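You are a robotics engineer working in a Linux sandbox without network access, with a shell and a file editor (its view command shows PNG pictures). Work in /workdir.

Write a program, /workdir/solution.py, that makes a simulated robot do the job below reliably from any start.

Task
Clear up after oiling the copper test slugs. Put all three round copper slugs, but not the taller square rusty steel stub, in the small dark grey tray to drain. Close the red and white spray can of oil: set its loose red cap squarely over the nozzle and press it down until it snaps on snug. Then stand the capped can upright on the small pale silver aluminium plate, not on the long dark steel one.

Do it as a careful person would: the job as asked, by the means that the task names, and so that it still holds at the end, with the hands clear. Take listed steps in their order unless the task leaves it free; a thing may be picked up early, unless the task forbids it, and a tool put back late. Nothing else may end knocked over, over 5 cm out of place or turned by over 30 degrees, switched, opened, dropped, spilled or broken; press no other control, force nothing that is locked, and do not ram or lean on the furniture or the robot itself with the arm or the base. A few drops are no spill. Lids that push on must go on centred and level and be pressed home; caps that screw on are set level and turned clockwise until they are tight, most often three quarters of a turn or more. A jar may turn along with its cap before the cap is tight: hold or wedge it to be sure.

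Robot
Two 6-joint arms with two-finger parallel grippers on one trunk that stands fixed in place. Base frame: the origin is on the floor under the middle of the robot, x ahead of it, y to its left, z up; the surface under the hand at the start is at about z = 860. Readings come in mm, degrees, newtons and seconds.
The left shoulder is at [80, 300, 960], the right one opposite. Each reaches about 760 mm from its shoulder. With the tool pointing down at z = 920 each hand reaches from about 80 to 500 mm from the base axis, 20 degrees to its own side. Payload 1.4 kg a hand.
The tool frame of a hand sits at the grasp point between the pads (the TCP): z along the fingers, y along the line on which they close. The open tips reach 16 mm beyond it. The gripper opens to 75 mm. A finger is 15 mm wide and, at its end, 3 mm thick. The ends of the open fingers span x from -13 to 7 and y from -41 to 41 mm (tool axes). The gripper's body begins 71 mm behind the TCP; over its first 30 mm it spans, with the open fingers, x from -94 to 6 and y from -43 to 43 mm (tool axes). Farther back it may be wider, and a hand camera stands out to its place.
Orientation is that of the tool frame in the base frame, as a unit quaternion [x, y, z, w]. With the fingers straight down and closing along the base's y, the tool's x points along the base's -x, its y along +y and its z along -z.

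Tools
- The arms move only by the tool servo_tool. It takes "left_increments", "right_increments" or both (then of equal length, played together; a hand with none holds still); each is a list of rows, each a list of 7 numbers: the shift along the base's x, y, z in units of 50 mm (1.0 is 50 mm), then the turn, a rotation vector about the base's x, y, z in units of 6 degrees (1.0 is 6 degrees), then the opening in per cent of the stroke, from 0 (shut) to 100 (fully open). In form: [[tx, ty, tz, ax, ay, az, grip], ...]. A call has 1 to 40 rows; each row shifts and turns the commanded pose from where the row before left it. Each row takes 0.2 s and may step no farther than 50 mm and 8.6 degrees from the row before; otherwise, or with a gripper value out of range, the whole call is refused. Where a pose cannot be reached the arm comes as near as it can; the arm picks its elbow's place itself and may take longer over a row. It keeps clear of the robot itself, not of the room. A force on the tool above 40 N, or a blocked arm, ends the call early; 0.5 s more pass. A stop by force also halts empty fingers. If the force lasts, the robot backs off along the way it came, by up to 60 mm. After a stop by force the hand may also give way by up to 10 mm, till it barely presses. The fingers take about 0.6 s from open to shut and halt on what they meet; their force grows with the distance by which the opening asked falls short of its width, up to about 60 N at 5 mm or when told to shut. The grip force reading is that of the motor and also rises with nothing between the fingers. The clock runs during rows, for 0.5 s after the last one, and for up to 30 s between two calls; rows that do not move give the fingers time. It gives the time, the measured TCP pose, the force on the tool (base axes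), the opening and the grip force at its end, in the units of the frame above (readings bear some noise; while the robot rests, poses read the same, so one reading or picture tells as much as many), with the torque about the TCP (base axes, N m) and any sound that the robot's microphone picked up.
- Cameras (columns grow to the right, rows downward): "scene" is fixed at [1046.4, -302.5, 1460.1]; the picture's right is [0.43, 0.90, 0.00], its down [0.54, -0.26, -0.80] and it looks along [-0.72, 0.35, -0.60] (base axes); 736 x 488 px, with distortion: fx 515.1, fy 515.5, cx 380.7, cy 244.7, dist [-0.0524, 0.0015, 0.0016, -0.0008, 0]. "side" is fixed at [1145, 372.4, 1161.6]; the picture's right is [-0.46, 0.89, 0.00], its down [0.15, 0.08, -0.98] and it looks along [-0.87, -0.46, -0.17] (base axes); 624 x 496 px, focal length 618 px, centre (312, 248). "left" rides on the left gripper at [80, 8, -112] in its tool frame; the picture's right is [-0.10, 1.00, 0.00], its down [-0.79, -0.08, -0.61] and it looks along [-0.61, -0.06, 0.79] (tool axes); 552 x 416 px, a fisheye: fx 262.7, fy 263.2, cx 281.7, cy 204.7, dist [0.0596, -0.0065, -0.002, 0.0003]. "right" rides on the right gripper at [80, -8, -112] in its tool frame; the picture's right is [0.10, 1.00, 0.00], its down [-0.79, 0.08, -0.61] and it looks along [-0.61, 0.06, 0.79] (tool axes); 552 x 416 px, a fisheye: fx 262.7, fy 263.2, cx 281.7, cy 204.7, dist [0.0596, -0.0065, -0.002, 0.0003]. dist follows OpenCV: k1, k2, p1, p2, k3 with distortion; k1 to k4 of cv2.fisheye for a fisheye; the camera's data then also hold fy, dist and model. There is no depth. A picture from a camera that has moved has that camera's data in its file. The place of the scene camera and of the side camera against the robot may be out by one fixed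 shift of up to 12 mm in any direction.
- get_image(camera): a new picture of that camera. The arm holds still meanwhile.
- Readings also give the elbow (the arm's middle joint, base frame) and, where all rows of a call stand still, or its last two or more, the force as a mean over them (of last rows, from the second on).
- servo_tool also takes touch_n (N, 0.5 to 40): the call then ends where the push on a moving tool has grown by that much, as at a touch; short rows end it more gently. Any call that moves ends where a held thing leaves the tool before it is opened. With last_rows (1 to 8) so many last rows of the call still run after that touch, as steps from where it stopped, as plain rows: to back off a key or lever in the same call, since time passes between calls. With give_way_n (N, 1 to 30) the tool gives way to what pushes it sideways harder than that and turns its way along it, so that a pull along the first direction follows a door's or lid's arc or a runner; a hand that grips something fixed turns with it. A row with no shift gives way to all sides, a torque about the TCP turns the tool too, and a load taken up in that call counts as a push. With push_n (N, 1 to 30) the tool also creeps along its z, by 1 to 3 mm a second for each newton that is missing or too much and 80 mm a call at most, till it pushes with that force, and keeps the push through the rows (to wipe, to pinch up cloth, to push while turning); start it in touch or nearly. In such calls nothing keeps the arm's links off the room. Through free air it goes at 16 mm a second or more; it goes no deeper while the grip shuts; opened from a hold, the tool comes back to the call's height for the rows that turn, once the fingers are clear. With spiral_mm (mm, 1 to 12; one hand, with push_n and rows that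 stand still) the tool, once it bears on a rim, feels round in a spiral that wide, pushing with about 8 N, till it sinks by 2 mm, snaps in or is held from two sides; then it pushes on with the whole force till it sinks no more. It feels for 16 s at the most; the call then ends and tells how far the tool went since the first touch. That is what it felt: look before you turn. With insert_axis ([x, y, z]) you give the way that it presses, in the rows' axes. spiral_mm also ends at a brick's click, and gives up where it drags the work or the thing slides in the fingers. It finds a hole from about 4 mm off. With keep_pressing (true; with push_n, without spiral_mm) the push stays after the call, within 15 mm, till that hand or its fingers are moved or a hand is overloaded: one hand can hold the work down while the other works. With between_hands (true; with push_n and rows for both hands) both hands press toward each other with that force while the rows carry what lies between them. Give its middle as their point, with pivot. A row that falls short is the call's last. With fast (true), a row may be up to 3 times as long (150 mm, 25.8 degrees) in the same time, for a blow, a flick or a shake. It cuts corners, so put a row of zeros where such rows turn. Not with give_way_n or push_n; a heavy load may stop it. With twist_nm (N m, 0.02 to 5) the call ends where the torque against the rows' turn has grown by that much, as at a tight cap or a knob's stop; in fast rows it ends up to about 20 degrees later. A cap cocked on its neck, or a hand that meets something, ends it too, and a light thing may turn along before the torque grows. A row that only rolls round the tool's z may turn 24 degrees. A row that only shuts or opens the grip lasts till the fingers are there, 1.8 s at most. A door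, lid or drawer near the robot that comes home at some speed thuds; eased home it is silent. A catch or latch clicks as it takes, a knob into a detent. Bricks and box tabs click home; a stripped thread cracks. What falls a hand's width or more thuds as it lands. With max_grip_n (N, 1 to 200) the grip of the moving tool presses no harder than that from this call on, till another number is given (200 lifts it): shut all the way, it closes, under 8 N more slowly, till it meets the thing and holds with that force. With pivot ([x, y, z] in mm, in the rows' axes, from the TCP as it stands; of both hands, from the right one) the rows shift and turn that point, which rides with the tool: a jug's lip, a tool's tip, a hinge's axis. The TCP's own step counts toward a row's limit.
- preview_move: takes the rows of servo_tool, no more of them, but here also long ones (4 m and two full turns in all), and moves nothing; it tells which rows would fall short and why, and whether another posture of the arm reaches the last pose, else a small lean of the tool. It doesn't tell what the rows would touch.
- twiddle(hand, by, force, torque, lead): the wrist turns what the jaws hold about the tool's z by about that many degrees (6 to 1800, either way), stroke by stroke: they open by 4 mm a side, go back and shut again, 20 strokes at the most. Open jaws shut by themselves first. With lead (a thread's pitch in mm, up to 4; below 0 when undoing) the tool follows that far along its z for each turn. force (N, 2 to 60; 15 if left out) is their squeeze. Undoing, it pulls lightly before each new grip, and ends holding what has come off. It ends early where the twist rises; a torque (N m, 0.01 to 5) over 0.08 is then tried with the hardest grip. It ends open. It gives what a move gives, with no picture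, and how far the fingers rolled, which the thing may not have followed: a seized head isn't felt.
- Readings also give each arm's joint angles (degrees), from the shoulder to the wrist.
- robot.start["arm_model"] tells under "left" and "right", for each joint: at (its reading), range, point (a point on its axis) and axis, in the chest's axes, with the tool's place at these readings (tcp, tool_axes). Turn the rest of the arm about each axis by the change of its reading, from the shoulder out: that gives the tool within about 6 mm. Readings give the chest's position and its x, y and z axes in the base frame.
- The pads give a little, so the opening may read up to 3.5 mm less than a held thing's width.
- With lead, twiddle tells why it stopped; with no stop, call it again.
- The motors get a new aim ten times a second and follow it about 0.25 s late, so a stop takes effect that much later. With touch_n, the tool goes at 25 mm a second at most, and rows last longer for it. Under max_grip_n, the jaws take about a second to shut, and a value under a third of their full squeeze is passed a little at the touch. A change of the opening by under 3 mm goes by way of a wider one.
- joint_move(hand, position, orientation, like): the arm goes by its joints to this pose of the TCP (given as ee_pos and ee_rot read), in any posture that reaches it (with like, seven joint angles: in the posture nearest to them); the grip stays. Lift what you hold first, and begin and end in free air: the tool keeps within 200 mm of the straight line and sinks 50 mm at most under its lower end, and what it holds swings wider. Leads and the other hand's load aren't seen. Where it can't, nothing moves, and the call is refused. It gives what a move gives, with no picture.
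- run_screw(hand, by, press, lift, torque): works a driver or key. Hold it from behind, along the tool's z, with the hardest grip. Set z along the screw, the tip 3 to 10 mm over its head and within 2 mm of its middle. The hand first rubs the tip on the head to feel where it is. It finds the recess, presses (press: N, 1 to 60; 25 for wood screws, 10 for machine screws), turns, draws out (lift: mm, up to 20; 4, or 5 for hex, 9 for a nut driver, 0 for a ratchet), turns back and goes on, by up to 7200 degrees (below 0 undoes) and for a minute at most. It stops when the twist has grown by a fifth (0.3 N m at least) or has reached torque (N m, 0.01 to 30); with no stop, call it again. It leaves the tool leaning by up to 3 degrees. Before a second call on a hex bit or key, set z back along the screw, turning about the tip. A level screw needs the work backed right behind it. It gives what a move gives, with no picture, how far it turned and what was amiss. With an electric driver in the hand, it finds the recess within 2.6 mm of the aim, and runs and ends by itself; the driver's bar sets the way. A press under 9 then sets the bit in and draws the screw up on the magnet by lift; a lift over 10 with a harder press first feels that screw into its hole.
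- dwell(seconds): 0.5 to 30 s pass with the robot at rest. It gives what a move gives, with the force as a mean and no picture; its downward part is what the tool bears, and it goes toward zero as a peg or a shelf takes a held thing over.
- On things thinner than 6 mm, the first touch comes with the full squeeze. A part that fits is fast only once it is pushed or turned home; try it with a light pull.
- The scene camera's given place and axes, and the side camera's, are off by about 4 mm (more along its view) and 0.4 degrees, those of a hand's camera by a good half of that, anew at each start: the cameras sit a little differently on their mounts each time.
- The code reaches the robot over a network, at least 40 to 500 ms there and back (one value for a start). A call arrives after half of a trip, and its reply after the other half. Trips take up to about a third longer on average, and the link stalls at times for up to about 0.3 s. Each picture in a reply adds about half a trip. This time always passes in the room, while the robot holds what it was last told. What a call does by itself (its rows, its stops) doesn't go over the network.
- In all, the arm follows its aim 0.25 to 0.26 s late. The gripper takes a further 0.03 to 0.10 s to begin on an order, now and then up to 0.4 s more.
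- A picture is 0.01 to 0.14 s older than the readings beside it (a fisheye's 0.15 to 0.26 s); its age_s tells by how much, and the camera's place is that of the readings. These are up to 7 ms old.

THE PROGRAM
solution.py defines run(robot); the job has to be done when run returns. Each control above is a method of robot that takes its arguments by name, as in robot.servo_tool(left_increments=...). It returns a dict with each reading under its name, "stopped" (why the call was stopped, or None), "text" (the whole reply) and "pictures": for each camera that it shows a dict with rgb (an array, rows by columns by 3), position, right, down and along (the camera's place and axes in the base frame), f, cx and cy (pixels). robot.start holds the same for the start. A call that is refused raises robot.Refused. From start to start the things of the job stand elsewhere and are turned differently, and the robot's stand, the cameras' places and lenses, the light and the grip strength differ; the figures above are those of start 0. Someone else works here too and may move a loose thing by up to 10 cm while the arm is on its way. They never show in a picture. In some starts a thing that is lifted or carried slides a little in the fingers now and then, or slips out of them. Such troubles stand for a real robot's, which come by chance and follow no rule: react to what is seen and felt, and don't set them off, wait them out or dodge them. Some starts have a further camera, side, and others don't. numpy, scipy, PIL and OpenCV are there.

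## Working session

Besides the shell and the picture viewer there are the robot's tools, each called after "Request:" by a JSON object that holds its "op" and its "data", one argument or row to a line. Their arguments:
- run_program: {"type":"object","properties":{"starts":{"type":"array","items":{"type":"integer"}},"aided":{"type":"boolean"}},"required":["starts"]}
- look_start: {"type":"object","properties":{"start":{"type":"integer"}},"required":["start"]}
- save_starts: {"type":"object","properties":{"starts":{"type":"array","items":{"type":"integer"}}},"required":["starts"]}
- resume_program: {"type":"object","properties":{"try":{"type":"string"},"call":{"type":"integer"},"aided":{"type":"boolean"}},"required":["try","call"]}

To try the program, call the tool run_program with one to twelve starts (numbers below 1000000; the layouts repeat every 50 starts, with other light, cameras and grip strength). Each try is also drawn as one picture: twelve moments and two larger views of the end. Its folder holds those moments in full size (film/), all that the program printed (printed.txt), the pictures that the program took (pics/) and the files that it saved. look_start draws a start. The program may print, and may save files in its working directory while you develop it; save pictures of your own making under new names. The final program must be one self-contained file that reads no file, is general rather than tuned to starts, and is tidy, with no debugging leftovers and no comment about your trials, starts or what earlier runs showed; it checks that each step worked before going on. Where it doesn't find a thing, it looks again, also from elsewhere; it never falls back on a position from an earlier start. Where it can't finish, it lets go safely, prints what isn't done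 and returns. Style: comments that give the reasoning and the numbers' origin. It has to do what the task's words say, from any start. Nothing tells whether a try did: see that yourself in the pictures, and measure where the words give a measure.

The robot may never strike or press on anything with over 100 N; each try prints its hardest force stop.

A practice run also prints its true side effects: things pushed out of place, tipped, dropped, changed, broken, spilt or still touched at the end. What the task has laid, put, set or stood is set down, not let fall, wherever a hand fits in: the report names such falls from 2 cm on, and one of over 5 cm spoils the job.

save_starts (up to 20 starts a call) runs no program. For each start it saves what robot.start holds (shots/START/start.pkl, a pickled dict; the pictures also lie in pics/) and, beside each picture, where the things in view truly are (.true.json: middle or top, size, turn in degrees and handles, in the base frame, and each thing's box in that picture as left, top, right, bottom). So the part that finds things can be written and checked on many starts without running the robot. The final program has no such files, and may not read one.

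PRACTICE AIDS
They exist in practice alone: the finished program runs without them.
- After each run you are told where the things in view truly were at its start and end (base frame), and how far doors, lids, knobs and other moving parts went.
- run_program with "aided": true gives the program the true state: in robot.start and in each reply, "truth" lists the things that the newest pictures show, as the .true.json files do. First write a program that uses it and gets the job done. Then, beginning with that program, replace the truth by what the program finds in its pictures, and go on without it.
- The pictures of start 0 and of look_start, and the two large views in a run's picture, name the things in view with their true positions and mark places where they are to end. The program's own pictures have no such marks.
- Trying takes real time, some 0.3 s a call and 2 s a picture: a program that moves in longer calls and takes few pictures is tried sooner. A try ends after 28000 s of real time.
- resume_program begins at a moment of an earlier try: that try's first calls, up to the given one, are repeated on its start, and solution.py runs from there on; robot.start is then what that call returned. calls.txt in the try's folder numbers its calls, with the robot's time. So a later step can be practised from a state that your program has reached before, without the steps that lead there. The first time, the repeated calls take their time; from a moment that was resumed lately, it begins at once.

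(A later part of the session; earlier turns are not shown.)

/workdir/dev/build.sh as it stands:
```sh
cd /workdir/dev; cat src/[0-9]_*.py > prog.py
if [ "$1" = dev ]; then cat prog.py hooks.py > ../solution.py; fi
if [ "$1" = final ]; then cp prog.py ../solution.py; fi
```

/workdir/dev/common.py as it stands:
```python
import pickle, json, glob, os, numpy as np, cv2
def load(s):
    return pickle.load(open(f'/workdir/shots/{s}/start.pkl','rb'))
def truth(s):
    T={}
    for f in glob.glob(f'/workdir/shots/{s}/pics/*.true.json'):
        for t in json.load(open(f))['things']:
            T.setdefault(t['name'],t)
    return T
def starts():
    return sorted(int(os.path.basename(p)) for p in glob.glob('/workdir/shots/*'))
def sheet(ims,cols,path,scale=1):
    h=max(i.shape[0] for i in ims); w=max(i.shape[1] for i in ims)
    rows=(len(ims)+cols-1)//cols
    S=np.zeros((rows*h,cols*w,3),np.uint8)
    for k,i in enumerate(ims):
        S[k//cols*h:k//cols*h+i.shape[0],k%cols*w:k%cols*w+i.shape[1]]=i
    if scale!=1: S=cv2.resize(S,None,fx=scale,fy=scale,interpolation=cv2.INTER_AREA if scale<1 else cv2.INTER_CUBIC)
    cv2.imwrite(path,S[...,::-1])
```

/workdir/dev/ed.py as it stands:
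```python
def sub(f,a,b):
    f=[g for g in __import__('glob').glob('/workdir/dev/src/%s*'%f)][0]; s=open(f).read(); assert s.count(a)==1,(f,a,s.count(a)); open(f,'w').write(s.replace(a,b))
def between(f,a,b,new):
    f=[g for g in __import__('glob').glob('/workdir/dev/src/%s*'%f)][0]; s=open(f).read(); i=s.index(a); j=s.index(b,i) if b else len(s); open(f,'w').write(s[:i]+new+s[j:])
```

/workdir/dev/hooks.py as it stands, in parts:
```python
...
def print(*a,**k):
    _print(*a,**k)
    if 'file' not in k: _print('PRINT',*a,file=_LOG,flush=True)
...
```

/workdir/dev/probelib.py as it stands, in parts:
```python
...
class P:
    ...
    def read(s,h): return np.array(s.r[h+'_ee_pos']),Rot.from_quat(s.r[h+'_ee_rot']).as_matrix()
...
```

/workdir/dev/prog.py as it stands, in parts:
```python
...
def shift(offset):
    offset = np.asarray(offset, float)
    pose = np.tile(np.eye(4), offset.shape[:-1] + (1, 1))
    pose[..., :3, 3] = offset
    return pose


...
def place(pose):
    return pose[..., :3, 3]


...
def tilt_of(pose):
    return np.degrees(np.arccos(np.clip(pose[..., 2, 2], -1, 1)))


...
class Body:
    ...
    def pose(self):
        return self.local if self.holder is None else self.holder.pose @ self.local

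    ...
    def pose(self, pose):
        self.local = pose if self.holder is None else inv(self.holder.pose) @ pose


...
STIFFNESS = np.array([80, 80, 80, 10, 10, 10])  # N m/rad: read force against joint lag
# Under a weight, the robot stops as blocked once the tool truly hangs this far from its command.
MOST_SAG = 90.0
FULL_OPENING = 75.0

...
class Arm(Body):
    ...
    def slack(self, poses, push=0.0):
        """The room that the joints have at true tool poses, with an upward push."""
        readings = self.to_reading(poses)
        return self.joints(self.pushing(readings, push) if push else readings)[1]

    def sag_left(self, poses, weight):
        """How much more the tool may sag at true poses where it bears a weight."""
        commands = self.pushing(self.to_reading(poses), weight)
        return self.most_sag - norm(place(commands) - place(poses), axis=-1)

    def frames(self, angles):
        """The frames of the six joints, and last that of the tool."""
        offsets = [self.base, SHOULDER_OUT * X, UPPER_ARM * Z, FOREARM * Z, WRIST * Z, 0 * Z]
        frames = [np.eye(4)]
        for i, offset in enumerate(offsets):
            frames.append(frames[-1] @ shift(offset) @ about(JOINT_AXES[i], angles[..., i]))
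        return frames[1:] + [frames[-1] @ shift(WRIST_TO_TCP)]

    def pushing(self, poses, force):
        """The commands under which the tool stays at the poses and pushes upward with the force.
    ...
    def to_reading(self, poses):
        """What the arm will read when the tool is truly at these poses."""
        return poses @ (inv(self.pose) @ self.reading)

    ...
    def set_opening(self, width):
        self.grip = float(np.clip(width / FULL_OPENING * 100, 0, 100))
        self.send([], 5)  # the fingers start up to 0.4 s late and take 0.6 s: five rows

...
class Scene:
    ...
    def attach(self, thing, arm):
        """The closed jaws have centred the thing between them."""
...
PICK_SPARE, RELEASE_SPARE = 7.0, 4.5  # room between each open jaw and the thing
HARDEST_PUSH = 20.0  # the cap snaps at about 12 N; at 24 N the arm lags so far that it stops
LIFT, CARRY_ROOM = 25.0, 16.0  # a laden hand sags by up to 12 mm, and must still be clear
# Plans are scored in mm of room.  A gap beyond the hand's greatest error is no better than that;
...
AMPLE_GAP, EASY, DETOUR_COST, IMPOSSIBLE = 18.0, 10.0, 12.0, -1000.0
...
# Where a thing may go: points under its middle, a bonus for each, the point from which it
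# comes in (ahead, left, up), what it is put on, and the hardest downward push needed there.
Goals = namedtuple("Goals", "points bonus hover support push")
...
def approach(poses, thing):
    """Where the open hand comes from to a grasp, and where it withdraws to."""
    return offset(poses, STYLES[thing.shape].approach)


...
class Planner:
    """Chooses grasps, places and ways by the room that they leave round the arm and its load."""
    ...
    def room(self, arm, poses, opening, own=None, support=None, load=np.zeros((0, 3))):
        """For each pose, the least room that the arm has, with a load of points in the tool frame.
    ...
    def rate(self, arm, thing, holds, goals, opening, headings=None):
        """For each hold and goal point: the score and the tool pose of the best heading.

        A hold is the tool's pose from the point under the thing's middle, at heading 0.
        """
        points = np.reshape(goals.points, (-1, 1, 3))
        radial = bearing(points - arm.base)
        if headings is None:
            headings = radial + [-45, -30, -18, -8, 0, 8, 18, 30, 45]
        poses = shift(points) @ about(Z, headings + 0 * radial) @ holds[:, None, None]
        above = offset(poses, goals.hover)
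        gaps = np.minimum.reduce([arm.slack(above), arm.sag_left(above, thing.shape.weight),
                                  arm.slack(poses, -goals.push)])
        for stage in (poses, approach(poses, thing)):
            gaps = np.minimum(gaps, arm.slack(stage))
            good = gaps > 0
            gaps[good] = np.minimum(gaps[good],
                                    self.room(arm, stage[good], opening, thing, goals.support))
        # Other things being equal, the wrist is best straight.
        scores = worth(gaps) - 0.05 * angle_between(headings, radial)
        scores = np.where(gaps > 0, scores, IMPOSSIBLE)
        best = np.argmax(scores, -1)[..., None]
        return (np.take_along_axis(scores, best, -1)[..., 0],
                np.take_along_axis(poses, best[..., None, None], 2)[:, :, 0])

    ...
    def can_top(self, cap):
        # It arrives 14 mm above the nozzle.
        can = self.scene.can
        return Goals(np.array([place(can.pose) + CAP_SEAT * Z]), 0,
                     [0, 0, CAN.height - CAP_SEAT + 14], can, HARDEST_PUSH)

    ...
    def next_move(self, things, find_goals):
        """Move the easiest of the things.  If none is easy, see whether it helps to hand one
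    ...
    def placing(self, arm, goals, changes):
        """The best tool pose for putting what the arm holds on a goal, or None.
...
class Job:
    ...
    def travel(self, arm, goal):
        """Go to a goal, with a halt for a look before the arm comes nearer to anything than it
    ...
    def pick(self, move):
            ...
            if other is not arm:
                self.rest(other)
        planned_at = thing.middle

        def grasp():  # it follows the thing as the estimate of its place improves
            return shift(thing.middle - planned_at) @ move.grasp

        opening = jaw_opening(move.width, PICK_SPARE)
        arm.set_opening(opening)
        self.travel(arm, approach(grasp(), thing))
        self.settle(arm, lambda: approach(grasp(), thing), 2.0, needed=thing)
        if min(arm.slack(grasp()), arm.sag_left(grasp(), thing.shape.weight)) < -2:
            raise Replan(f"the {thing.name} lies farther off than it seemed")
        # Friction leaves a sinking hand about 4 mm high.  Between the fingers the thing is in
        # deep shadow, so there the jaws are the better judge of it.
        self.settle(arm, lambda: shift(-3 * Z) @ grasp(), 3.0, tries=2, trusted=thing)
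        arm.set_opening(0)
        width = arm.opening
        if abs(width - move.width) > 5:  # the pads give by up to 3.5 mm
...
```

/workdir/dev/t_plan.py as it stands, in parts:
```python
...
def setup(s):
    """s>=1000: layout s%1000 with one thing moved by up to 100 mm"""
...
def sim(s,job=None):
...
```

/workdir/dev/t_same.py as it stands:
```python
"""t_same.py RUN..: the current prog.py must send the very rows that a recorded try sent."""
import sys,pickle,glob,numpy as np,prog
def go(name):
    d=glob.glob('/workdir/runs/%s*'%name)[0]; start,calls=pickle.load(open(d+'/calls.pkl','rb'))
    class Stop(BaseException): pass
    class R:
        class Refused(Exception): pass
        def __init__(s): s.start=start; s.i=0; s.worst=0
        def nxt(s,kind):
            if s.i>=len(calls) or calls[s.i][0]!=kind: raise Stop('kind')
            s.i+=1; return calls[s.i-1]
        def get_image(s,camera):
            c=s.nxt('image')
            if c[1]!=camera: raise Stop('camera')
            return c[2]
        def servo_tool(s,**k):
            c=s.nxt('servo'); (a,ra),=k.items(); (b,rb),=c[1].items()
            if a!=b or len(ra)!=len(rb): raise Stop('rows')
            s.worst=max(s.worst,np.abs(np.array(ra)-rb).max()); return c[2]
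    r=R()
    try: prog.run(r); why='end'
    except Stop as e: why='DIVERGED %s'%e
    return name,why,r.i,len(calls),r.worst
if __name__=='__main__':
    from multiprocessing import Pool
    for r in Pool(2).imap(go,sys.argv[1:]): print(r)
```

```bash
cd /workdir/dev; export OMP_NUM_THREADS=1 OPENBLAS_NUM_THREADS=1; cat > t_cap.py <<'E'
import sys
from t_plan import *
def f(s):
    job=setup(s); sc=job.scene; pl=job.planner
    for t,o in zip(sc.slugs,([0,20,4],[-45,-15,4],[45,-15,4])): t.pose=sc.tray.pose@shift(o)
    mv=pl.next_move([sc.cap],pl.can_top); a=mv.arm; out='%s%d s%.0f'%(a.name[0],180-tilt_of(mv.grasp)+.5,mv.score)
    if mv.find_goals!=pl.can_top: return s,out+'~'+mv.thing.name
    a.pose=a.reading=a.aim=mv.grasp; a.reply=dict(a.reply); sc.attach(sc.cap,a); P=pl.placing(a,pl.can_top(sc.cap),0)
    return s,out+' lag%.0f'%norm(place(a.pushing(P,-14))-place(P))
if __name__=='__main__':
    from multiprocessing import Pool
    print(*['%d:%s'%r for r in Pool(2).map(f,range(40),1)],sep=' | ')
E
python t_cap.py
python - <<'E'
from ed import *
sub('2','''# Under a weight, the robot stops as blocked once the tool truly hangs this far from its command.
MOST_SAG = 90.0
''','''# The robot stops as blocked once the tool is this far from its command: hanging under a weight
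# (as it truly is), or pressing down (as it is read).
MOST_SAG, MOST_LAG = 90.0, 115.0
''')
between('2','    def sag_left','    def frames','''    def lag(self, poses, push):
        """How far the command has to lie from true tool poses for an upward push."""
        commands = self.pushing(self.to_reading(poses), push)
        return norm(place(commands) - place(poses), axis=-1)

    def sag_left(self, poses, weight):
        return self.most_sag - self.lag(poses, weight)

''')
sub('5','''HARDEST_PUSH = 20.0  # the cap snaps at about 12 N; at 24 N the arm lags so far that it stops
''','''SNAP_PUSH, HARDEST_PUSH = 14.0, 20.0  # the cap snaps at 8 to 14 N; the rest is in reserve
''')
sub('5','''can, HARDEST_PUSH)''','''can, SNAP_PUSH)''')
sub('5','''        gaps = np.minimum.reduce([arm.slack(above), arm.sag_left(above, thing.shape.weight),
                                  arm.slack(poses, -goals.push)])
''','''        # Pressing up to the limit of the lag often works, so that counts as just not easy.
        gaps = np.minimum.reduce([arm.slack(above), arm.sag_left(above, thing.shape.weight),
                                  arm.slack(poses, -goals.push),
                                  EASY + (MOST_LAG - arm.lag(poses, -goals.push)) / 3])
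''')
sub('5','and the hardest downward push needed there','and the downward push needed there')
E
sh build.sh; python t_cap.py
```

```text
0:l45 s19 lag104 | 1:l30 s9~cap | 2:r38 s19 lag73 | 3:r50 s17 lag101 | 4:l30 s10~cap | 5:r50 s18 lag102 | 6:l45 s19 lag103 | 7:l50 s15 lag119 | 8:l38 s10~cap | 9:l30 s9~cap | 10:l50 s18 lag119 | 11:l30 s10~cap | 12:l50 s17 lag119 | 13:l30 s11~cap | 14:r45 s18 lag91 | 15:l50 s18 lag118 | 16:l30 s6~cap | 17:l50 s18 lag115 | 18:l50 s18 lag118 | 19:l50 s18 lag116 | 20:r45 s18 lag89 | 21:l38 s20 lag86 | 22:l50 s8 lag120 | 23:r45 s19 lag89 | 24:l30 s10~cap | 25:l50 s18 lag118 | 26:r38 s20 lag71 | 27:l50 s18 lag116 | 28:l30 s11~cap | 29:l45 s19 lag101 | 30:l30 s11~cap | 31:l38 s20 lag87 | 32:l30 s9~cap | 33:l45 s19 lag104 | 34:l45 s19 lag101 | 35:r50 s18 lag103 | 36:r45 s18 lag90 | 37:l50 s18 lag117 | 38:l30 s11~cap | 39:r45 s19 lag91
0:l45 s14 lag100 | 1:l30 s9~cap | 2:r38 s19 lag73 | 3:r50 s16 lag87 | 4:l38 s4~cap | 5:r50 s16 lag88 | 6:r50 s17 lag91 | 7:l50 s9~cap | 8:l38 s10~cap | 9:l30 s9~cap | 10:l30 s7~cap | 11:l30 s10~cap | 12:l30 s8~cap | 13:l30 s11~cap | 14:r45 s18 lag91 | 15:l50 s9~cap | 16:l30 s0~cap | 17:l45 s12 lag106 | 18:l50 s6 lag114 | 19:l45 s9 lag107 | 20:r45 s18 lag89 | 21:l38 s20 lag86 | 22:l30 s8~cap | 23:r45 s19 lag89 | 24:l30 s10~cap | 25:l30 s9~cap | 26:r38 s20 lag71 | 27:r45 s18 lag92 | 28:l30 s11~cap | 29:l45 s17 lag91 | 30:l30 s11~cap | 31:l38 s20 lag87 | 32:l30 s9~cap | 33:l45 s13 lag100 | 34:l45 s17 lag91 | 35:r50 s16 lag90 | 36:r45 s18 lag90 | 37:l50 s10~cap | 38:l30 s11~cap | 39:r45 s18 lag91
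```

```bash
cd /workdir/dev; export OMP_NUM_THREADS=1 OPENBLAS_NUM_THREADS=1; time python t_plan.py "range(40)" 2.5 | cut -c1-420
```

```text
4 2 |can~:r70 s-6 g41/41 r31/21^0|tal:r60 s6 g13/15 r21/18^32|fir:r50 s-8 g17/2 r19/15^32|sec~:l45 s-3 g27/29 r19/42^0|sec:r55 s6 g4/5 r20/10^32|cap~:l38 s9 g45/35 r18/45^0|cap:r38 s20 g40/45 r18/14^160|can:r70 s29 g45/45 r18/21^0 82s
16 -0 |tal:l60 s-3 g11/15 r21/17^32|sec:l50 s-16 g7/2 r19/16^32|fir:l55 s1 g2/2 r13/15^32|cap~:l30 s0 g45/40 r-0/43^0|cap:r50 s12 g20/41 r19/14^160|can:r70 s29 g45/45 r19/21^0 53s
18 2 |fir:l50 s12 g15/14 r19/16^32|sec:l38 s9 g30/2 r18/9^32|tal:l52 s22 g22/12 r18/13^32|cap:l50 s6 g18/39 r19/14^160|can:r70 s29 g45/45 r31/21^0 43s
[-0.  2.  2.  4.  4.  5.  5.  6.  8.  8.  9.  9.  9. 10. 10. 11. 11. 12.
 12. 13. 13. 13. 13. 13. 13. 13. 14. 14. 14. 14. 14. 14. 14. 14. 14. 14.
 14. 14. 14. 14.] 5.625 27.73147000670433
real	9m24.554s
user	18m13.759s
sys	0m6.229s
```

```bash
cd /workdir/dev; grep -n "MOST_LAG\|SNAP_PUSH" src/*; export OMP_NUM_THREADS=1 OPENBLAS_NUM_THREADS=1; sh build.sh; cat > t_16.py <<'E'
from t_plan import *
job=setup(16); pl=job.planner; r=Planner.route; calls=[]
def route(s,a,st,g,*k):
    o=r(s,a,st,g,*k)
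    import inspect
    if inspect.stack()[1].function=='trav' and o.room.min()<8:
        i=o.room.argmin(); print(a.name,'from',place(st).round(),'to',place(g).round(),'cost %.0f'%o.cost,'min %.1f at %d/%d'%(o.room.min(),i,len(o.room)),place(o.poses[i]).round(),o.room.round().astype(int).tolist())
    return o
Planner.route=route
print(sim(16,job))
E
python t_16.py
```

```text
src/2_arm.py:16:MOST_SAG, MOST_LAG = 90.0, 115.0
src/5_planner.py:16:SNAP_PUSH, HARDEST_PUSH = 14.0, 20.0  # the cap snaps at 8 to 14 N; the rest is in reserve
src/5_planner.py:120:                                  EASY + (MOST_LAG - arm.lag(poses, -goals.push)) / 3])
src/5_planner.py:180:                     [0, 0, CAN.height - CAP_SEAT + 14], can, SNAP_PUSH)
left from [691.  78. 928.] to [575. 267. 939.] cost 28 min -0.0 at 0/23 [691.  78. 928.] [0, 6, 19, 33, 37, 45, 45, 45, 45, 45, 45, 45, 45, 45, 45, 45, 45, 45, 45, 45, 37, 27, 18]
(16, np.float64(-0.04186266763591462), ['', 'tal:l60 s-3 g11/15 r21/17^32', 'sec:l50 s-16 g7/2 r19/16^32', 'fir:l55 s1 g2/2 r13/15^32', 'cap~:l30 s0 g45/40 r-0/43^0', 'cap:r50 s12 g20/41 r19/14^160', 'can:r70 s29 g45/45 r19/21^0'], 47.424774169921875)
```

```bash
cd /workdir/dev; export OMP_NUM_THREADS=1 OPENBLAS_NUM_THREADS=1; python - <<'E'
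from ed import *
sub('6','''        arm.set_opening(opening)
        self.travel(arm, approach(grasp(), thing))
''','''        if opening < arm.opening:  # opening wider has to wait: here it might sweep a thing aside
            arm.set_opening(opening)
        self.travel(arm, approach(grasp(), thing))
        arm.set_opening(opening)
''')
E
sh build.sh; awk 'length>100{print NR": "$0}' prog.py; python t_fake.py "[0,7]"; sh build.sh dev; cp prog.py prog_025.py
```

```text
(0, [], 121, '170s robot', 66, '9s', '')
(7, [], 147, '212s robot', 80, '28s', '')
```

Request:
{"op": "run_program", "data": {
  "starts": [166,167,168,169,172,175,187,154,207,212],
  "aided": true
}}

```text
start 166: the program ran to its end; ended at 453 s after 247 calls; force stops 0; side effects: none; picture: runs/025_start166/film.png
truly, at the start (base frame, mm): tall copper slug middle [553.0, 117.0, 889.0], turned -3.0 degrees; offcut tray middle [700.0, 36.0, 877.0], turned -90.0 degrees; medium copper slug middle [611.0, 140.0, 877.0], turned -80.0 degrees; short copper slug middle [607.0, 91.0, 875.0], turned 23.0 degrees; lid middle [590.0, 266.0, 883.0], turned -90.0 degrees; penetrating oil can middle [543.0, -99.0, 941.0], turned 10.0 degrees; aluminium coupon middle [656.0, -182.0, 862.0], turned 108.0 degrees; tool chest key middle [499.0, -140.0, 765.0], turned to 0.0 degrees (shut 0.0, open 90.0); rusty steel stub middle [696.0, 264.0, 916.0], turned -80.0 degrees; top tool chest drawer middle [674.0, -140.0, 691.0], slid to 0.0 (shut 0.0, open 380.0); second tool chest drawer middle [674.0, -140.0, 616.0], slid to 0.0 (shut 0.0, open 380.0)
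truly, at the end (base frame, mm): tall copper slug middle [666.0, 36.0, 893.0], turned -6.0 degrees; offcut tray middle [700.0, 39.0, 877.0], turned -91.0 degrees; medium copper slug middle [707.0, 84.0, 881.0], turned -80.0 degrees; short copper slug middle [666.0, 91.0, 879.0], turned 23.0 degrees; lid middle [653.0, -184.0, 1017.0], turned -134.0 degrees; penetrating oil can middle [653.0, -184.0, 945.0], turned 1.0 degrees; aluminium coupon middle [656.0, -182.0, 862.0], turned 108.0 degrees; tool chest key middle [499.0, -140.0, 765.0], turned to 0.0 degrees (shut 0.0, open 90.0); rusty steel stub middle [696.0, 264.0, 916.0], turned -80.0 degrees
truly, parts that move: tool chest key turns from 0 (shut) to 90 (open) degrees: 0 at the start, 0 to 0 on the way, 0 at the end; top tool chest drawer slides from 0 (shut) to 380 (open) mm: 0 at the start, 0 to 0 on the way, 0 at the end; second tool chest drawer slides from 0 (shut) to 380 (open) mm: 0 at the start, 0 to 0 on the way, 0 at the end; third tool chest drawer slides from 0 (shut) to 380 (open) mm: 0 at the start, 0 to 0 on the way, 0 at the end; G-clamp pad slides from 0 (shut) to 70 (open) mm: 50 at the start, 50 to 50 on the way, 50 at the end
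Planning anew: stopped in row 8 (left hand): the held thing left the tool; the commanded pose is now the measured one.
The second small slug has slipped out of the left hand.
All done.

start 167: the program ran to its end; ended at 366 s after 207 calls; force stops 0; side effects: none; picture: runs/025_start167/film.png
truly, at the start (base frame, mm): tall copper slug middle [531.0, 101.0, 889.0], turned -172.0 degrees; offcut tray middle [600.0, -42.0, 877.0], turned -90.0 degrees; medium copper slug middle [429.0, 90.0, 877.0], turned -22.0 degrees; short copper slug middle [493.0, 30.0, 875.0], turned -173.0 degrees; lid middle [490.0, 188.0, 883.0], turned -90.0 degrees; penetrating oil can middle [481.0, -46.0, 941.0], turned 2.0 degrees; aluminium coupon middle [580.0, -259.0, 862.0], turned -136.0 degrees; tool chest key middle [399.0, -240.0, 765.0], turned to 0.0 degrees (shut 0.0, open 90.0); rusty steel stub middle [596.0, 185.0, 916.0], turned -80.0 degrees; top tool chest drawer middle [574.0, -240.0, 691.0], slid to 0.0 (shut 0.0, open 380.0); second tool chest drawer middle [574.0, -240.0, 616.0], slid to 0.0 (shut 0.0, open 380.0); third tool chest drawer middle [565.0, -240.0, 518.0], slid to 0.0 (shut 0.0, open 380.0); right-hand leather work glove middle [781.0, 148.0, 872.0]; sanding drum middle [823.0, -151.0, 895.0], turned -8.0 degrees
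truly, at the end (base frame, mm): tall copper slug middle [585.0, 4.0, 893.0], turned 164.0 degrees; offcut tray middle [600.0, -42.0, 877.0], turned -90.0 degrees; medium copper slug middle [594.0, -69.0, 881.0], turned -15.0 degrees; short copper slug middle [620.0, -21.0, 879.0], turned -161.0 degrees; lid middle [580.0, -259.0, 1017.0], turned -104.0 degrees; penetrating oil can middle [580.0, -259.0, 945.0], turned -25.0 degrees; aluminium coupon middle [580.0, -259.0, 862.0], turned -136.0 degrees; rusty steel stub middle [596.0, 185.0, 916.0], turned -80.0 degrees; tool chest key middle [399.0, -240.0, 765.0], turned to 0.0 degrees (shut 0.0, open 90.0)
truly, parts that move: tool chest key turns from 0 (shut) to 90 (open) degrees: 0 at the start, 0 to 0 on the way, 0 at the end; top tool chest drawer slides from 0 (shut) to 380 (open) mm: 0 at the start, 0 to 0 on the way, 0 at the end; second tool chest drawer slides from 0 (shut) to 380 (open) mm: 0 at the start, 0 to 0 on the way, 0 at the end; third tool chest drawer slides from 0 (shut) to 380 (open) mm: 0 at the start, 0 to 0 on the way, 0 at the end; G-clamp pad slides from 0 (shut) to 70 (open) mm: 50 at the start, 50 to 50 on the way, 50 at the end; G-clamp screw turns from 0 (shut) to 12600 (open) degrees: 9000 at the start, 9000 to 9000 on the way, 9000 at the end
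All done.

start 168: the program ran to its end; ended at 331 s after 195 calls; force stops 0; side effects: none; picture: runs/025_start168/film.png
truly, at the start (base frame, mm): tall copper slug middle [642.0, 137.0, 889.0], turned -128.0 degrees; offcut tray middle [648.0, 4.0, 877.0], turned 94.0 degrees; medium copper slug middle [478.0, 83.0, 877.0], turned -77.0 degrees; short copper slug middle [530.0, 42.0, 875.0], turned -165.0 degrees; lid middle [540.0, 221.0, 883.0], turned -90.0 degrees; penetrating oil can middle [489.0, -71.0, 941.0], turned 90.0 degrees; aluminium coupon middle [647.0, -265.0, 862.0], turned -175.0 degrees; tool chest key middle [449.0, -290.0, 765.0], turned to 0.0 degrees (shut 0.0, open 90.0); rusty steel stub middle [646.0, 218.0, 916.0], turned -80.0 degrees; top tool chest drawer middle [624.0, -290.0, 691.0], slid to 0.0 (shut 0.0, open 380.0); second tool chest drawer middle [624.0, -290.0, 616.0], slid to 0.0 (shut 0.0, open 380.0); third tool chest drawer middle [615.0, -290.0, 518.0], slid to 0.0 (shut 0.0, open 380.0)
truly, at the end (base frame, mm): tall copper slug middle [608.0, 40.0, 893.0], turned -148.0 degrees; offcut tray middle [647.0, 4.0, 877.0], turned 94.0 degrees; medium copper slug middle [649.0, 25.0, 881.0], turned -74.0 degrees; short copper slug middle [637.0, -23.0, 879.0], turned -158.0 degrees; lid middle [647.0, -268.0, 1017.0], turned -129.0 degrees; penetrating oil can middle [647.0, -268.0, 945.0], turned 64.0 degrees; aluminium coupon middle [647.0, -265.0, 862.0], turned -175.0 degrees; tool chest key middle [449.0, -290.0, 765.0], turned to 0.0 degrees (shut 0.0, open 90.0); rusty steel stub middle [646.0, 218.0, 916.0], turned -80.0 degrees
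truly, parts that move: tool chest key turns from 0 (shut) to 90 (open) degrees: 0 at the start, 0 to 0 on the way, 0 at the end; top tool chest drawer slides from 0 (shut) to 380 (open) mm: 0 at the start, 0 to 0 on the way, 0 at the end; second tool chest drawer slides from 0 (shut) to 380 (open) mm: 0 at the start, 0 to 0 on the way, 0 at the end; third tool chest drawer slides from 0 (shut) to 380 (open) mm: 0 at the start, 0 to 0 on the way, 0 at the end; G-clamp pad slides from 0 (shut) to 70 (open) mm: 50 at the start, 50 to 50 on the way, 50 at the end; G-clamp screw turns from 0 (shut) to 12600 (open) degrees: 9000 at the start, 9000 to 9000 on the way, 9000 at the end
All done.

start 169: the program ran to its end; ended at 280 s after 203 calls; force stops 0; side effects: none; picture: runs/025_start169/film.png
truly, at the start (base frame, mm): tall copper slug middle [448.0, 110.0, 889.0], turned -103.0 degrees; offcut tray middle [614.0, 37.0, 877.0], turned 90.0 degrees; medium copper slug middle [431.0, 23.0, 877.0], turned 90.0 degrees; short copper slug middle [485.0, 59.0, 875.0], turned 83.0 degrees; lid middle [490.0, 243.0, 883.0], turned -90.0 degrees; penetrating oil can middle [452.0, -89.0, 941.0], turned -6.0 degrees; aluminium coupon middle [610.0, -148.0, 862.0], turned 9.0 degrees; tool chest key middle [399.0, -240.0, 765.0], turned to 0.0 degrees (shut 0.0, open 90.0); rusty steel stub middle [596.0, 241.0, 916.0], turned -80.0 degrees; top tool chest drawer middle [574.0, -240.0, 691.0], slid to 0.0 (shut 0.0, open 380.0); second tool chest drawer middle [574.0, -240.0, 616.0], slid to 0.0 (shut 0.0, open 380.0); third tool chest drawer middle [565.0, -240.0, 518.0], slid to 0.0 (shut 0.0, open 380.0); right-hand leather work glove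 middle [781.0, 148.0, 872.0]
truly, at the end (base frame, mm): tall copper slug middle [577.0, 13.0, 893.0], turned -76.0 degrees; offcut tray middle [614.0, 37.0, 877.0], turned 90.0 degrees; medium copper slug middle [627.0, 13.0, 881.0], turned 93.0 degrees; short copper slug middle [605.0, 66.0, 879.0], turned 98.0 degrees; lid middle [606.0, -151.0, 1017.0], turned -147.0 degrees; penetrating oil can middle [606.0, -151.0, 945.0], turned -18.0 degrees; aluminium coupon middle [610.0, -148.0, 862.0], turned 9.0 degrees; rusty steel stub middle [596.0, 241.0, 916.0], turned -80.0 degrees; tool chest key middle [399.0, -240.0, 765.0], turned to 0.0 degrees (shut 0.0, open 90.0)
truly, parts that move: tool chest key turns from 0 (shut) to 90 (open) degrees: 0 at the start, 0 to 0 on the way, 0 at the end; top tool chest drawer slides from 0 (shut) to 380 (open) mm: 0 at the start, 0 to 0 on the way, 0 at the end; second tool chest drawer slides from 0 (shut) to 380 (open) mm: 0 at the start, 0 to 0 on the way, 0 at the end; third tool chest drawer slides from 0 (shut) to 380 (open) mm: 0 at the start, 0 to 0 on the way, 0 at the end; G-clamp pad slides from 0 (shut) to 70 (open) mm: 50 at the start, 50 to 50 on the way, 50 at the end
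All done.

start 172: the program ran to its end; ended at 377 s after 231 calls; force stops 0; side effects: none; picture: runs/025_start172/film.png
truly, at the start (base frame, mm): tall copper slug middle [585.0, 191.0, 889.0], turned 63.0 degrees; offcut tray middle [594.0, 70.0, 877.0], turned 88.0 degrees; medium copper slug middle [486.0, 39.0, 877.0], turned -153.0 degrees; short copper slug middle [467.0, 138.0, 875.0], turned 134.0 degrees; lid middle [490.0, 272.0, 883.0], turned -90.0 degrees; penetrating oil can middle [482.0, -97.0, 941.0], turned -128.0 degrees; aluminium coupon middle [615.0, -148.0, 862.0], turned 82.0 degrees; tool chest key middle [399.0, -240.0, 765.0], turned to 0.0 degrees (shut 0.0, open 90.0); rusty steel stub middle [596.0, 270.0, 916.0], turned -80.0 degrees; top tool chest drawer middle [574.0, -240.0, 691.0], slid to 0.0 (shut 0.0, open 380.0); second tool chest drawer middle [574.0, -240.0, 616.0], slid to 0.0 (shut 0.0, open 380.0); right-hand leather work glove middle [781.0, 148.0, 872.0]; third tool chest drawer middle [565.0, -240.0, 518.0], slid to 0.0 (shut 0.0, open 380.0)
truly, at the end (base frame, mm): tall copper slug middle [561.0, 104.0, 893.0], turned 16.0 degrees; offcut tray middle [594.0, 70.0, 877.0], turned 88.0 degrees; medium copper slug middle [579.0, 47.0, 881.0], turned -129.0 degrees; short copper slug middle [607.0, 96.0, 879.0], turned 153.0 degrees; lid middle [617.0, -149.0, 1017.0], turned -144.0 degrees; penetrating oil can middle [617.0, -149.0, 945.0], turned -139.0 degrees; aluminium coupon middle [615.0, -148.0, 862.0], turned 82.0 degrees; rusty steel stub middle [596.0, 270.0, 916.0], turned -80.0 degrees; tool chest key middle [399.0, -240.0, 765.0], turned to 0.0 degrees (shut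 0.0, open 90.0)
truly, parts that move: tool chest key turns from 0 (shut) to 90 (open) degrees: 0 at the start, 0 to 0 on the way, 0 at the end; top tool chest drawer slides from 0 (shut) to 380 (open) mm: 0 at the start, 0 to 0 on the way, 0 at the end; second tool chest drawer slides from 0 (shut) to 380 (open) mm: 0 at the start, 0 to 0 on the way, 0 at the end; third tool chest drawer slides from 0 (shut) to 380 (open) mm: 0 at the start, 0 to 0 on the way, 0 at the end; G-clamp pad slides from 0 (shut) to 70 (open) mm: 50 at the start, 50 to 50 on the way, 50 at the end; G-clamp screw turns from 0 (shut) to 12600 (open) degrees: 9000 at the start, 9000 to 9000 on the way, 9000 at the end
All done.

start 175: the program ran to its end; ended at 337 s after 214 calls; force stops 0; side effects: none; picture: runs/025_start175/film.png
truly, at the start (base frame, mm): tall copper slug middle [430.0, 177.0, 889.0], turned 8.0 degrees; offcut tray middle [617.0, 81.0, 877.0], turned -82.0 degrees; medium copper slug middle [492.0, -11.0, 877.0], turned -26.0 degrees; short copper slug middle [427.0, -24.0, 875.0], turned -27.0 degrees; lid middle [490.0, 285.0, 883.0], turned -90.0 degrees; penetrating oil can middle [459.0, -98.0, 941.0], turned -95.0 degrees; aluminium coupon middle [616.0, -158.0, 862.0], turned -126.0 degrees; tool chest key middle [399.0, -240.0, 765.0], turned to 0.0 degrees (shut 0.0, open 90.0); rusty steel stub middle [596.0, 283.0, 916.0], turned -80.0 degrees; top tool chest drawer middle [574.0, -240.0, 691.0], slid to 0.0 (shut 0.0, open 380.0); second tool chest drawer middle [574.0, -240.0, 616.0], slid to 0.0 (shut 0.0, open 380.0); third tool chest drawer middle [565.0, -240.0, 518.0], slid to 0.0 (shut 0.0, open 380.0); right-hand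 leather work glove middle [781.0, 148.0, 872.0]
truly, at the end (base frame, mm): tall copper slug middle [585.0, 50.0, 893.0], turned 31.0 degrees; offcut tray middle [617.0, 81.0, 877.0], turned -82.0 degrees; medium copper slug middle [612.0, 106.0, 881.0], turned 18.0 degrees; short copper slug middle [632.0, 58.0, 879.0], turned 0.0 degrees; lid middle [615.0, -159.0, 1017.0], turned -148.0 degrees; penetrating oil can middle [615.0, -159.0, 945.0], turned -107.0 degrees; aluminium coupon middle [616.0, -158.0, 862.0], turned -127.0 degrees; rusty steel stub middle [596.0, 283.0, 916.0], turned -80.0 degrees; tool chest key middle [399.0, -240.0, 765.0], turned to 0.0 degrees (shut 0.0, open 90.0)
truly, parts that move: tool chest key turns from 0 (shut) to 90 (open) degrees: 0 at the start, 0 to 0 on the way, 0 at the end; top tool chest drawer slides from 0 (shut) to 380 (open) mm: 0 at the start, 0 to 0 on the way, 0 at the end; second tool chest drawer slides from 0 (shut) to 380 (open) mm: 0 at the start, 0 to 0 on the way, 0 at the end; third tool chest drawer slides from 0 (shut) to 380 (open) mm: 0 at the start, 0 to 0 on the way, 0 at the end; G-clamp screw turns from 0 (shut) to 12600 (open) degrees: 9000 at the start, 9000 to 9000 on the way, 9000 at the end; G-clamp pad slides from 0 (shut) to 70 (open) mm: 50 at the start, 50 to 50 on the way, 50 at the end
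All done.

start 187: the program ran to its end; ended at 352 s after 214 calls; force stops 0; side effects: none; picture: runs/025_start187/film.png
truly, at the start (base frame, mm): tall copper slug middle [529.0, 228.0, 889.0], turned 171.0 degrees; offcut tray middle [568.0, 92.0, 877.0], turned 87.0 degrees; medium copper slug middle [448.0, 111.0, 877.0], turned -108.0 degrees; short copper slug middle [400.0, 212.0, 875.0], turned -147.0 degrees; lid middle [440.0, 311.0, 883.0], turned -90.0 degrees; penetrating oil can middle [440.0, -106.0, 941.0], turned -2.0 degrees; aluminium coupon middle [570.0, -49.0, 862.0], turned 0.0 degrees; tool chest key middle [349.0, -190.0, 765.0], turned to 0.0 degrees (shut 0.0, open 90.0); rusty steel stub middle [546.0, 309.0, 916.0], turned -80.0 degrees; top tool chest drawer middle [524.0, -190.0, 691.0], slid to 0.0 (shut 0.0, open 380.0); second tool chest drawer middle [524.0, -190.0, 616.0], slid to 0.0 (shut 0.0, open 380.0); third tool chest drawer middle [515.0, -190.0, 518.0], slid to 0.0 (shut 0.0, open 380.0); steel plate middle [811.0, -196.0, 861.0], turned -27.0 degrees; right-hand leather work glove middle [731.0, 198.0, 872.0]
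truly, at the end (base frame, mm): tall copper slug middle [533.0, 128.0, 893.0], turned 168.0 degrees; offcut tray middle [568.0, 92.0, 877.0], turned 87.0 degrees; medium copper slug middle [553.0, 67.0, 881.0], turned -99.0 degrees; short copper slug middle [577.0, 119.0, 879.0], turned -152.0 degrees; lid middle [569.0, -47.0, 1017.0], turned -133.0 degrees; penetrating oil can middle [569.0, -47.0, 945.0], turned 11.0 degrees; aluminium coupon middle [570.0, -49.0, 862.0], turned 0.0 degrees; rusty steel stub middle [546.0, 309.0, 916.0], turned -80.0 degrees; tool chest key middle [349.0, -190.0, 765.0], turned to 0.0 degrees (shut 0.0, open 90.0)
truly, parts that move: tool chest key turns from 0 (shut) to 90 (open) degrees: 0 at the start, 0 to 0 on the way, 0 at the end; top tool chest drawer slides from 0 (shut) to 380 (open) mm: 0 at the start, 0 to 0 on the way, 0 at the end; second tool chest drawer slides from 0 (shut) to 380 (open) mm: 0 at the start, 0 to 0 on the way, 0 at the end; third tool chest drawer slides from 0 (shut) to 380 (open) mm: 0 at the start, 0 to 0 on the way, 0 at the end; G-clamp pad slides from 0 (shut) to 70 (open) mm: 50 at the start, 50 to 50 on the way, 50 at the end; G-clamp screw turns from 0 (shut) to 12600 (open) degrees: 9000 at the start, 9000 to 9000 on the way, 9000 at the end
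All done.

start 154: the program ran to its end; ended at 644 s after 323 calls; force stops 0; side effects: none; picture: runs/025_start154/film.png
truly, at the start (base frame, mm): tall copper slug middle [584.0, 35.0, 889.0], turned 132.0 degrees; offcut tray middle [710.0, -70.0, 877.0], turned 72.0 degrees; medium copper slug middle [533.0, 13.0, 877.0], turned 175.0 degrees; short copper slug middle [645.0, 82.0, 875.0], turned -25.0 degrees; lid middle [590.0, 193.0, 883.0], turned -90.0 degrees; penetrating oil can middle [563.0, -120.0, 941.0], turned 87.0 degrees; aluminium coupon middle [656.0, -248.0, 862.0], turned 107.0 degrees; tool chest key middle [499.0, -340.0, 765.0], turned to 0.0 degrees (shut 0.0, open 90.0); rusty steel stub middle [696.0, 191.0, 916.0], turned -80.0 degrees; top tool chest drawer middle [674.0, -340.0, 691.0], slid to 0.0 (shut 0.0, open 380.0); second tool chest drawer middle [674.0, -340.0, 616.0], slid to 0.0 (shut 0.0, open 380.0)
truly, at the end (base frame, mm): tall copper slug middle [706.0, -119.0, 893.0], turned 117.0 degrees; offcut tray middle [710.0, -71.0, 877.0], turned 73.0 degrees; medium copper slug middle [666.0, -107.0, 881.0], turned 142.0 degrees; short copper slug middle [687.0, -67.0, 879.0], turned -43.0 degrees; lid middle [656.0, -248.0, 1017.0], turned -136.0 degrees; penetrating oil can middle [656.0, -248.0, 945.0], turned 71.0 degrees; aluminium coupon middle [656.0, -248.0, 862.0], turned 107.0 degrees; tool chest key middle [499.0, -340.0, 765.0], turned to 0.0 degrees (shut 0.0, open 90.0); rusty steel stub middle [696.0, 191.0, 916.0], turned -80.0 degrees
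truly, parts that move: tool chest key turns from 0 (shut) to 90 (open) degrees: 0 at the start, 0 to 0 on the way, 0 at the end; top tool chest drawer slides from 0 (shut) to 380 (open) mm: 0 at the start, 0 to 0 on the way, 0 at the end; second tool chest drawer slides from 0 (shut) to 380 (open) mm: 0 at the start, 0 to 0 on the way, 0 at the end; G-clamp pad slides from 0 (shut) to 70 (open) mm: 50 at the start, 50 to 50 on the way, 50 at the end; third tool chest drawer slides from 0 (shut) to 380 (open) mm: 0 at the start, 0 to 0 on the way, 0 at the end
Planning anew: the first small slug is not to be seen where it was.
All done.

start 207: the program ran to its end; ended at 254 s after 198 calls; force stops 0; side effects: none; picture: runs/025_start207/film.png
truly, at the start (base frame, mm): tall copper slug middle [629.0, 234.0, 889.0], turned 5.0 degrees; offcut tray middle [574.0, 120.0, 877.0], turned -80.0 degrees; medium copper slug middle [441.0, 50.0, 877.0], turned -22.0 degrees; short copper slug middle [447.0, 263.0, 875.0], turned -175.0 degrees; lid middle [490.0, 339.0, 883.0], turned -90.0 degrees; penetrating oil can middle [499.0, -68.0, 941.0], turned -152.0 degrees; aluminium coupon middle [620.0, -21.0, 862.0], turned 0.0 degrees; tool chest key middle [399.0, -190.0, 765.0], turned to 0.0 degrees (shut 0.0, open 90.0); rusty steel stub middle [596.0, 337.0, 916.0], turned -80.0 degrees; top tool chest drawer middle [574.0, -190.0, 691.0], slid to 0.0 (shut 0.0, open 380.0); second tool chest drawer middle [574.0, -190.0, 616.0], slid to 0.0 (shut 0.0, open 380.0); right-hand leather work glove middle [781.0, 198.0, 872.0]; third tool chest drawer middle [565.0, -190.0, 518.0], slid to 0.0 (shut 0.0, open 380.0)
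truly, at the end (base frame, mm): tall copper slug middle [584.0, 148.0, 893.0], turned -21.0 degrees; offcut tray middle [574.0, 120.0, 877.0], turned -80.0 degrees; medium copper slug middle [575.0, 94.0, 881.0], turned -19.0 degrees; short copper slug middle [553.0, 145.0, 879.0], turned 173.0 degrees; lid middle [618.0, -20.0, 1017.0], turned -146.0 degrees; penetrating oil can middle [618.0, -20.0, 945.0], turned -141.0 degrees; aluminium coupon middle [620.0, -21.0, 862.0], turned 0.0 degrees; rusty steel stub middle [596.0, 337.0, 916.0], turned -80.0 degrees; tool chest key middle [399.0, -190.0, 765.0], turned to 0.0 degrees (shut 0.0, open 90.0)
truly, parts that move: tool chest key turns from 0 (shut) to 90 (open) degrees: 0 at the start, 0 to 0 on the way, 0 at the end; top tool chest drawer slides from 0 (shut) to 380 (open) mm: 0 at the start, 0 to 0 on the way, 0 at the end; second tool chest drawer slides from 0 (shut) to 380 (open) mm: 0 at the start, 0 to 0 on the way, 0 at the end; third tool chest drawer slides from 0 (shut) to 380 (open) mm: 0 at the start, 0 to 0 on the way, 0 at the end; G-clamp pad slides from 0 (shut) to 70 (open) mm: 50 at the start, 50 to 50 on the way, 50 at the end; G-clamp screw turns from 0 (shut) to 12600 (open) degrees: 9000 at the start, 9000 to 9000 on the way, 9000 at the end
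All done.

start 212: the program ran to its end; ended at 285 s after 188 calls; force stops 0; side effects: none; picture: runs/025_start212/film.png
truly, at the start (base frame, mm): tall copper slug middle [462.0, 232.0, 889.0], turned -136.0 degrees; offcut tray middle [576.0, 196.0, 877.0], turned -92.0 degrees; medium copper slug middle [465.0, 55.0, 877.0], turned -153.0 degrees; short copper slug middle [453.0, 157.0, 875.0], turned 32.0 degrees; lid middle [490.0, 330.0, 883.0], turned -90.0 degrees; penetrating oil can middle [490.0, -76.0, 941.0], turned -151.0 degrees; aluminium coupon middle [609.0, -95.0, 862.0], turned 82.0 degrees; tool chest key middle [399.0, -190.0, 765.0], turned to 0.0 degrees (shut 0.0, open 90.0); rusty steel stub middle [596.0, 328.0, 916.0], turned -80.0 degrees; top tool chest drawer middle [574.0, -190.0, 691.0], slid to 0.0 (shut 0.0, open 380.0); second tool chest drawer middle [574.0, -190.0, 616.0], slid to 0.0 (shut 0.0, open 380.0); right-hand leather work glove middle [781.0, 198.0, 872.0]; third tool chest drawer middle [565.0, -190.0, 518.0], slid to 0.0 (shut 0.0, open 380.0)
truly, at the end (base frame, mm): tall copper slug middle [592.0, 179.0, 893.0], turned -131.0 degrees; offcut tray middle [576.0, 196.0, 877.0], turned -92.0 degrees; medium copper slug middle [560.0, 170.0, 881.0], turned -129.0 degrees; short copper slug middle [573.0, 227.0, 879.0], turned 18.0 degrees; lid middle [608.0, -95.0, 1017.0], turned -113.0 degrees; penetrating oil can middle [608.0, -95.0, 945.0], turned -144.0 degrees; aluminium coupon middle [609.0, -95.0, 862.0], turned 82.0 degrees; rusty steel stub middle [596.0, 328.0, 916.0], turned -80.0 degrees; tool chest key middle [399.0, -190.0, 765.0], turned to 0.0 degrees (shut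 0.0, open 90.0)
truly, parts that move: tool chest key turns from 0 (shut) to 90 (open) degrees: 0 at the start, 0 to 0 on the way, 0 at the end; top tool chest drawer slides from 0 (shut) to 380 (open) mm: 0 at the start, 0 to 0 on the way, 0 at the end; second tool chest drawer slides from 0 (shut) to 380 (open) mm: 0 at the start, 0 to 0 on the way, 0 at the end; third tool chest drawer slides from 0 (shut) to 380 (open) mm: 0 at the start, 0 to 0 on the way, 0 at the end; G-clamp pad slides from 0 (shut) to 70 (open) mm: 50 at the start, 50 to 50 on the way, 50 at the end; G-clamp screw turns from 0 (shut) to 12600 (open) degrees: 9000 at the start, 9000 to 9000 on the way, 9000 at the end
All done.
```

```bash
cd /workdir/dev; python s.py 025 520 | grep -E "start154|start166|start168"; sh build.sh final; cp prog.py prog_final1.py; grep -n -i -E "truth|open\(|pickle|imwrite|start [0-9]|trial|debug|todo|aided" ../solution.py; python - <<'E'
import ast,re
s=open('/workdir/solution.py').read(); t=ast.parse(s)
names=[n.name for n in ast.walk(t) if isinstance(n,(ast.FunctionDef,ast.ClassDef))]
names+=[n.id for a in t.body if isinstance(a,ast.Assign) for g in a.targets for n in ast.walk(g) if isinstance(n,ast.Name)]
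names+=[a.asname or a.name for n in t.body if isinstance(n,(ast.Import,ast.ImportFrom)) for a in n.names]
names+=[n.attr for n in ast.walk(t) if isinstance(n,ast.Attribute) and isinstance(n.ctx,ast.Store)]
print('used once:',[n for n in set(names) if len(re.findall(r'\b%s\b'%n,s))<2]); print(len(s.splitlines()),max(map(len,s.splitlines())), '\n\n\n\n' in s, re.findall(r'\n\n\n    def \w+',s))
E
tail -n +1 ../solution.py | grep -n -B3 -E "^# -----" | head -40
```

```text
025_start154 L2<can~ r70 s-19>; L8 can*:0.53[-8,-9,1]>>7; L9 can:0.64[-2,-8,0]; L9<tal r60 s3>; L10 can:0.26[-2,-8,0]; L12 fir?:0.01; L12 PLANNING ANEW: THE FIRST SMALL SLUG IS NOT TO BE SEEN WHERE IT WAS.; L14<tal r60 s-8>; L20<sec r50 s-13>; L26<fir~ l50 s-0>; L32<fir r55 s9>; L38<cap~ l38 s8>; L44<cap r45 s17>; !! c279 snap None push -12.0 opening 64.1; L54<can r70 s29>; L63 ALL DONE. | grasp dz 3. 3.8 3.4 6.2 5.4 7.5 7.8 0.4
025_start166 L2<tal l60 s-9>; L8<sec l55 s-25>; !! c62 None stopped in row 8 (left hand): the held thing left the tool; the commanded pose is now the measured one push 1.9 openin; L12 PLANNING ANEW: STOPPED IN ROW 8 (LEFT HAND): THE HELD THING LEFT THE TOOL; THE COMMANDED P; L12 THE SECOND SMALL SLUG HAS SLIPPED OUT OF THE LEFT HAND.; L13 sec:0.81>>74; L14<fir l55 s-38>; L20 fir:0.23[-9,1,1]; L20<sec l55 s-4>; L21 fir:0.75>>9; L25<cap~ l38 s4>; L32<cap r45 s16>; !! c204 snap None push -10.0 opening 63.9; L41<can r70 s29>; L44 c | grasp dz 6.9 0.7 4.2 9.3 8.2 5.8 0.3
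025_start168 L2<sec l50 s16>; L8<fir l50 s17>; L14<tal l45 s23>; L20<cap l50 s12>; !! c146 snap None push -8.0 opening 63.8; L29<can r70 s29>; L39 ALL DONE. | grasp dz 2.4 4.1 4.2 7.1 -0.2
992:                trial = thing.at(shift(middle) @ rest)
993:                matches = self.likeness(trial, views, depths, group - middle, 2)[0]
1003:                trial = thing.at(moved(pose, [0, 0, 0, 0, 0, yaw]))
1004:                matches = self.likeness(trial, views, depths, offsets, 1)[0]
1006:                    best = (matches.max(), shift(offsets[np.argmax(matches)]) @ trial.pose)
1017:            trial = thing.at(hand @ about(Y, angle) @ thing.local)
1019:            matches = (self.likeness(trial, views, depths, offsets, 1)[0]
1022:                best = (matches.max(), shift(offsets[np.argmax(matches)]) @ trial.pose)
1478:        trials = np.repeat(route.poses[None], 8, 0)
1479:        trials[..., 2, 3] = np.linspace(heights, min(heights[0], heights[-1]), 8)
1482:        gaps = np.minimum(room(trials), arm.slack(trials))
1484:        needed = trials[clear - 1, np.arange(len(heights)), 2, 3]
used once: ['run']
1818 100 False []
24-from numpy.linalg import inv, norm
25-from scipy.spatial.transform import Rotation
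26-
27:# ---------------------------------------------------------------- poses
--
108-    return np.clip((value - zero) / (one - zero), 0, 1)
109-
110-
111:# ---------------------------------------------------------------- the things
--
255-        return apply(self.pose, self.shape.skin), np.full(len(self.shape.skin), 4.0)
256-
257-
258:# ---------------------------------------------------------------- the arms
--
520-    def heard(self, word):
521-        return any(word in sound for sound in self.sounds)
522-
523:# ---------------------------------------------------------------- pictures
--
769-        return shifts[np.argmax(steps), 1]
770-
771-
772:# ---------------------------------------------------------------- what is where
--
1109-        self.put(thing, shift(middle) @ thing.levelling @ shift(-thing.middle) @ thing.pose, 3)
1110-
1111-
1112:# ---------------------------------------------------------------- planning
--
1488-        ramps = needed - 0.8 * np.maximum(np.abs(way - way[:, None]) - 12, 0)
1489-        poses = shift(np.outer(np.minimum(ramps.max(1) - heights, 0), Z)) @ route.poses
1490-        return route._replace(poses=poses, room=room(poses))
1491:# ---------------------------------------------------------------- the job
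```

```bash
cd /workdir/dev; grep -E "^  L1[1-4] " ../runs/025_start154/log.txt | cut -c1-200; printf '\n' >> src/2_arm.py; printf '\n\n' >> src/5_planner.py; sed -i -E 's/\btrial\b/guess/g' src/4_scene.py; sed -i -E 's/\btrials\b/levels/g' src/5_planner.py; sh build.sh final; diff prog_final1.py ../solution.py | grep -c '^>' ; grep -n -B3 -E "^# -----" ../solution.py | tail -22 | cut -c1-70; awk 'length>100' ../solution.py; export OMP_NUM_THREADS=1 OPENBLAS_NUM_THREADS=1; python t_same.py 025_start166 025_start207; cp prog.py prog_final1.py; cmp prog.py ../solution.py && echo final-in-place
```

```text
  L11 c55 t129 can:0.26[-2,-7,0] cap:0.84 tal:0.70 fir:0.60 sec:0.73 tra:0.50[0,-3,0] stu:0.52 pla:0.74[1,-4,0] 0.5s
  L12 c59 t135 can:0.26[-1,-7,0] cap:0.84 tal:0.49 fir?:0.01 sec:0.65 tra:0.50[0,-3,0] stu:0.45 pla:0.74[1,-4,0] 1.1s
  L13 c64 t142 can:0.65[0,-5,0] cap:0.86 tal:0.83 fir:0.76 sec:0.79 tra:0.48[0,-2,0] stu:0.63 pla:0.61[0,-4,0] 4.8s
  L14 c64 t142 can:0.65[0,-5,0] cap:0.86 tal:0.83 fir:0.76 sec:0.80 tra:0.48 stu:0.63 pla:0.61[0,-4,0] 4.8s
15
257-
258:# ----------------------------------------------------------------
--
521-        return any(word in sound for sound in self.sounds)
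522-
523-
524:# ----------------------------------------------------------------
--
770-        return shifts[np.argmax(steps), 1]
771-
772-
773:# ----------------------------------------------------------------
--
1110-        self.put(thing, shift(middle) @ thing.levelling @ shift(-
1111-
1112-
1113:# ---------------------------------------------------------------
--
1491-        return route._replace(poses=poses, room=room(poses))
1492-
1493-
1494:# ---------------------------------------------------------------
('025_start166', 'end', 247, 247, 0)
('025_start207', 'end', 198, 198, 0)
final-in-place
```

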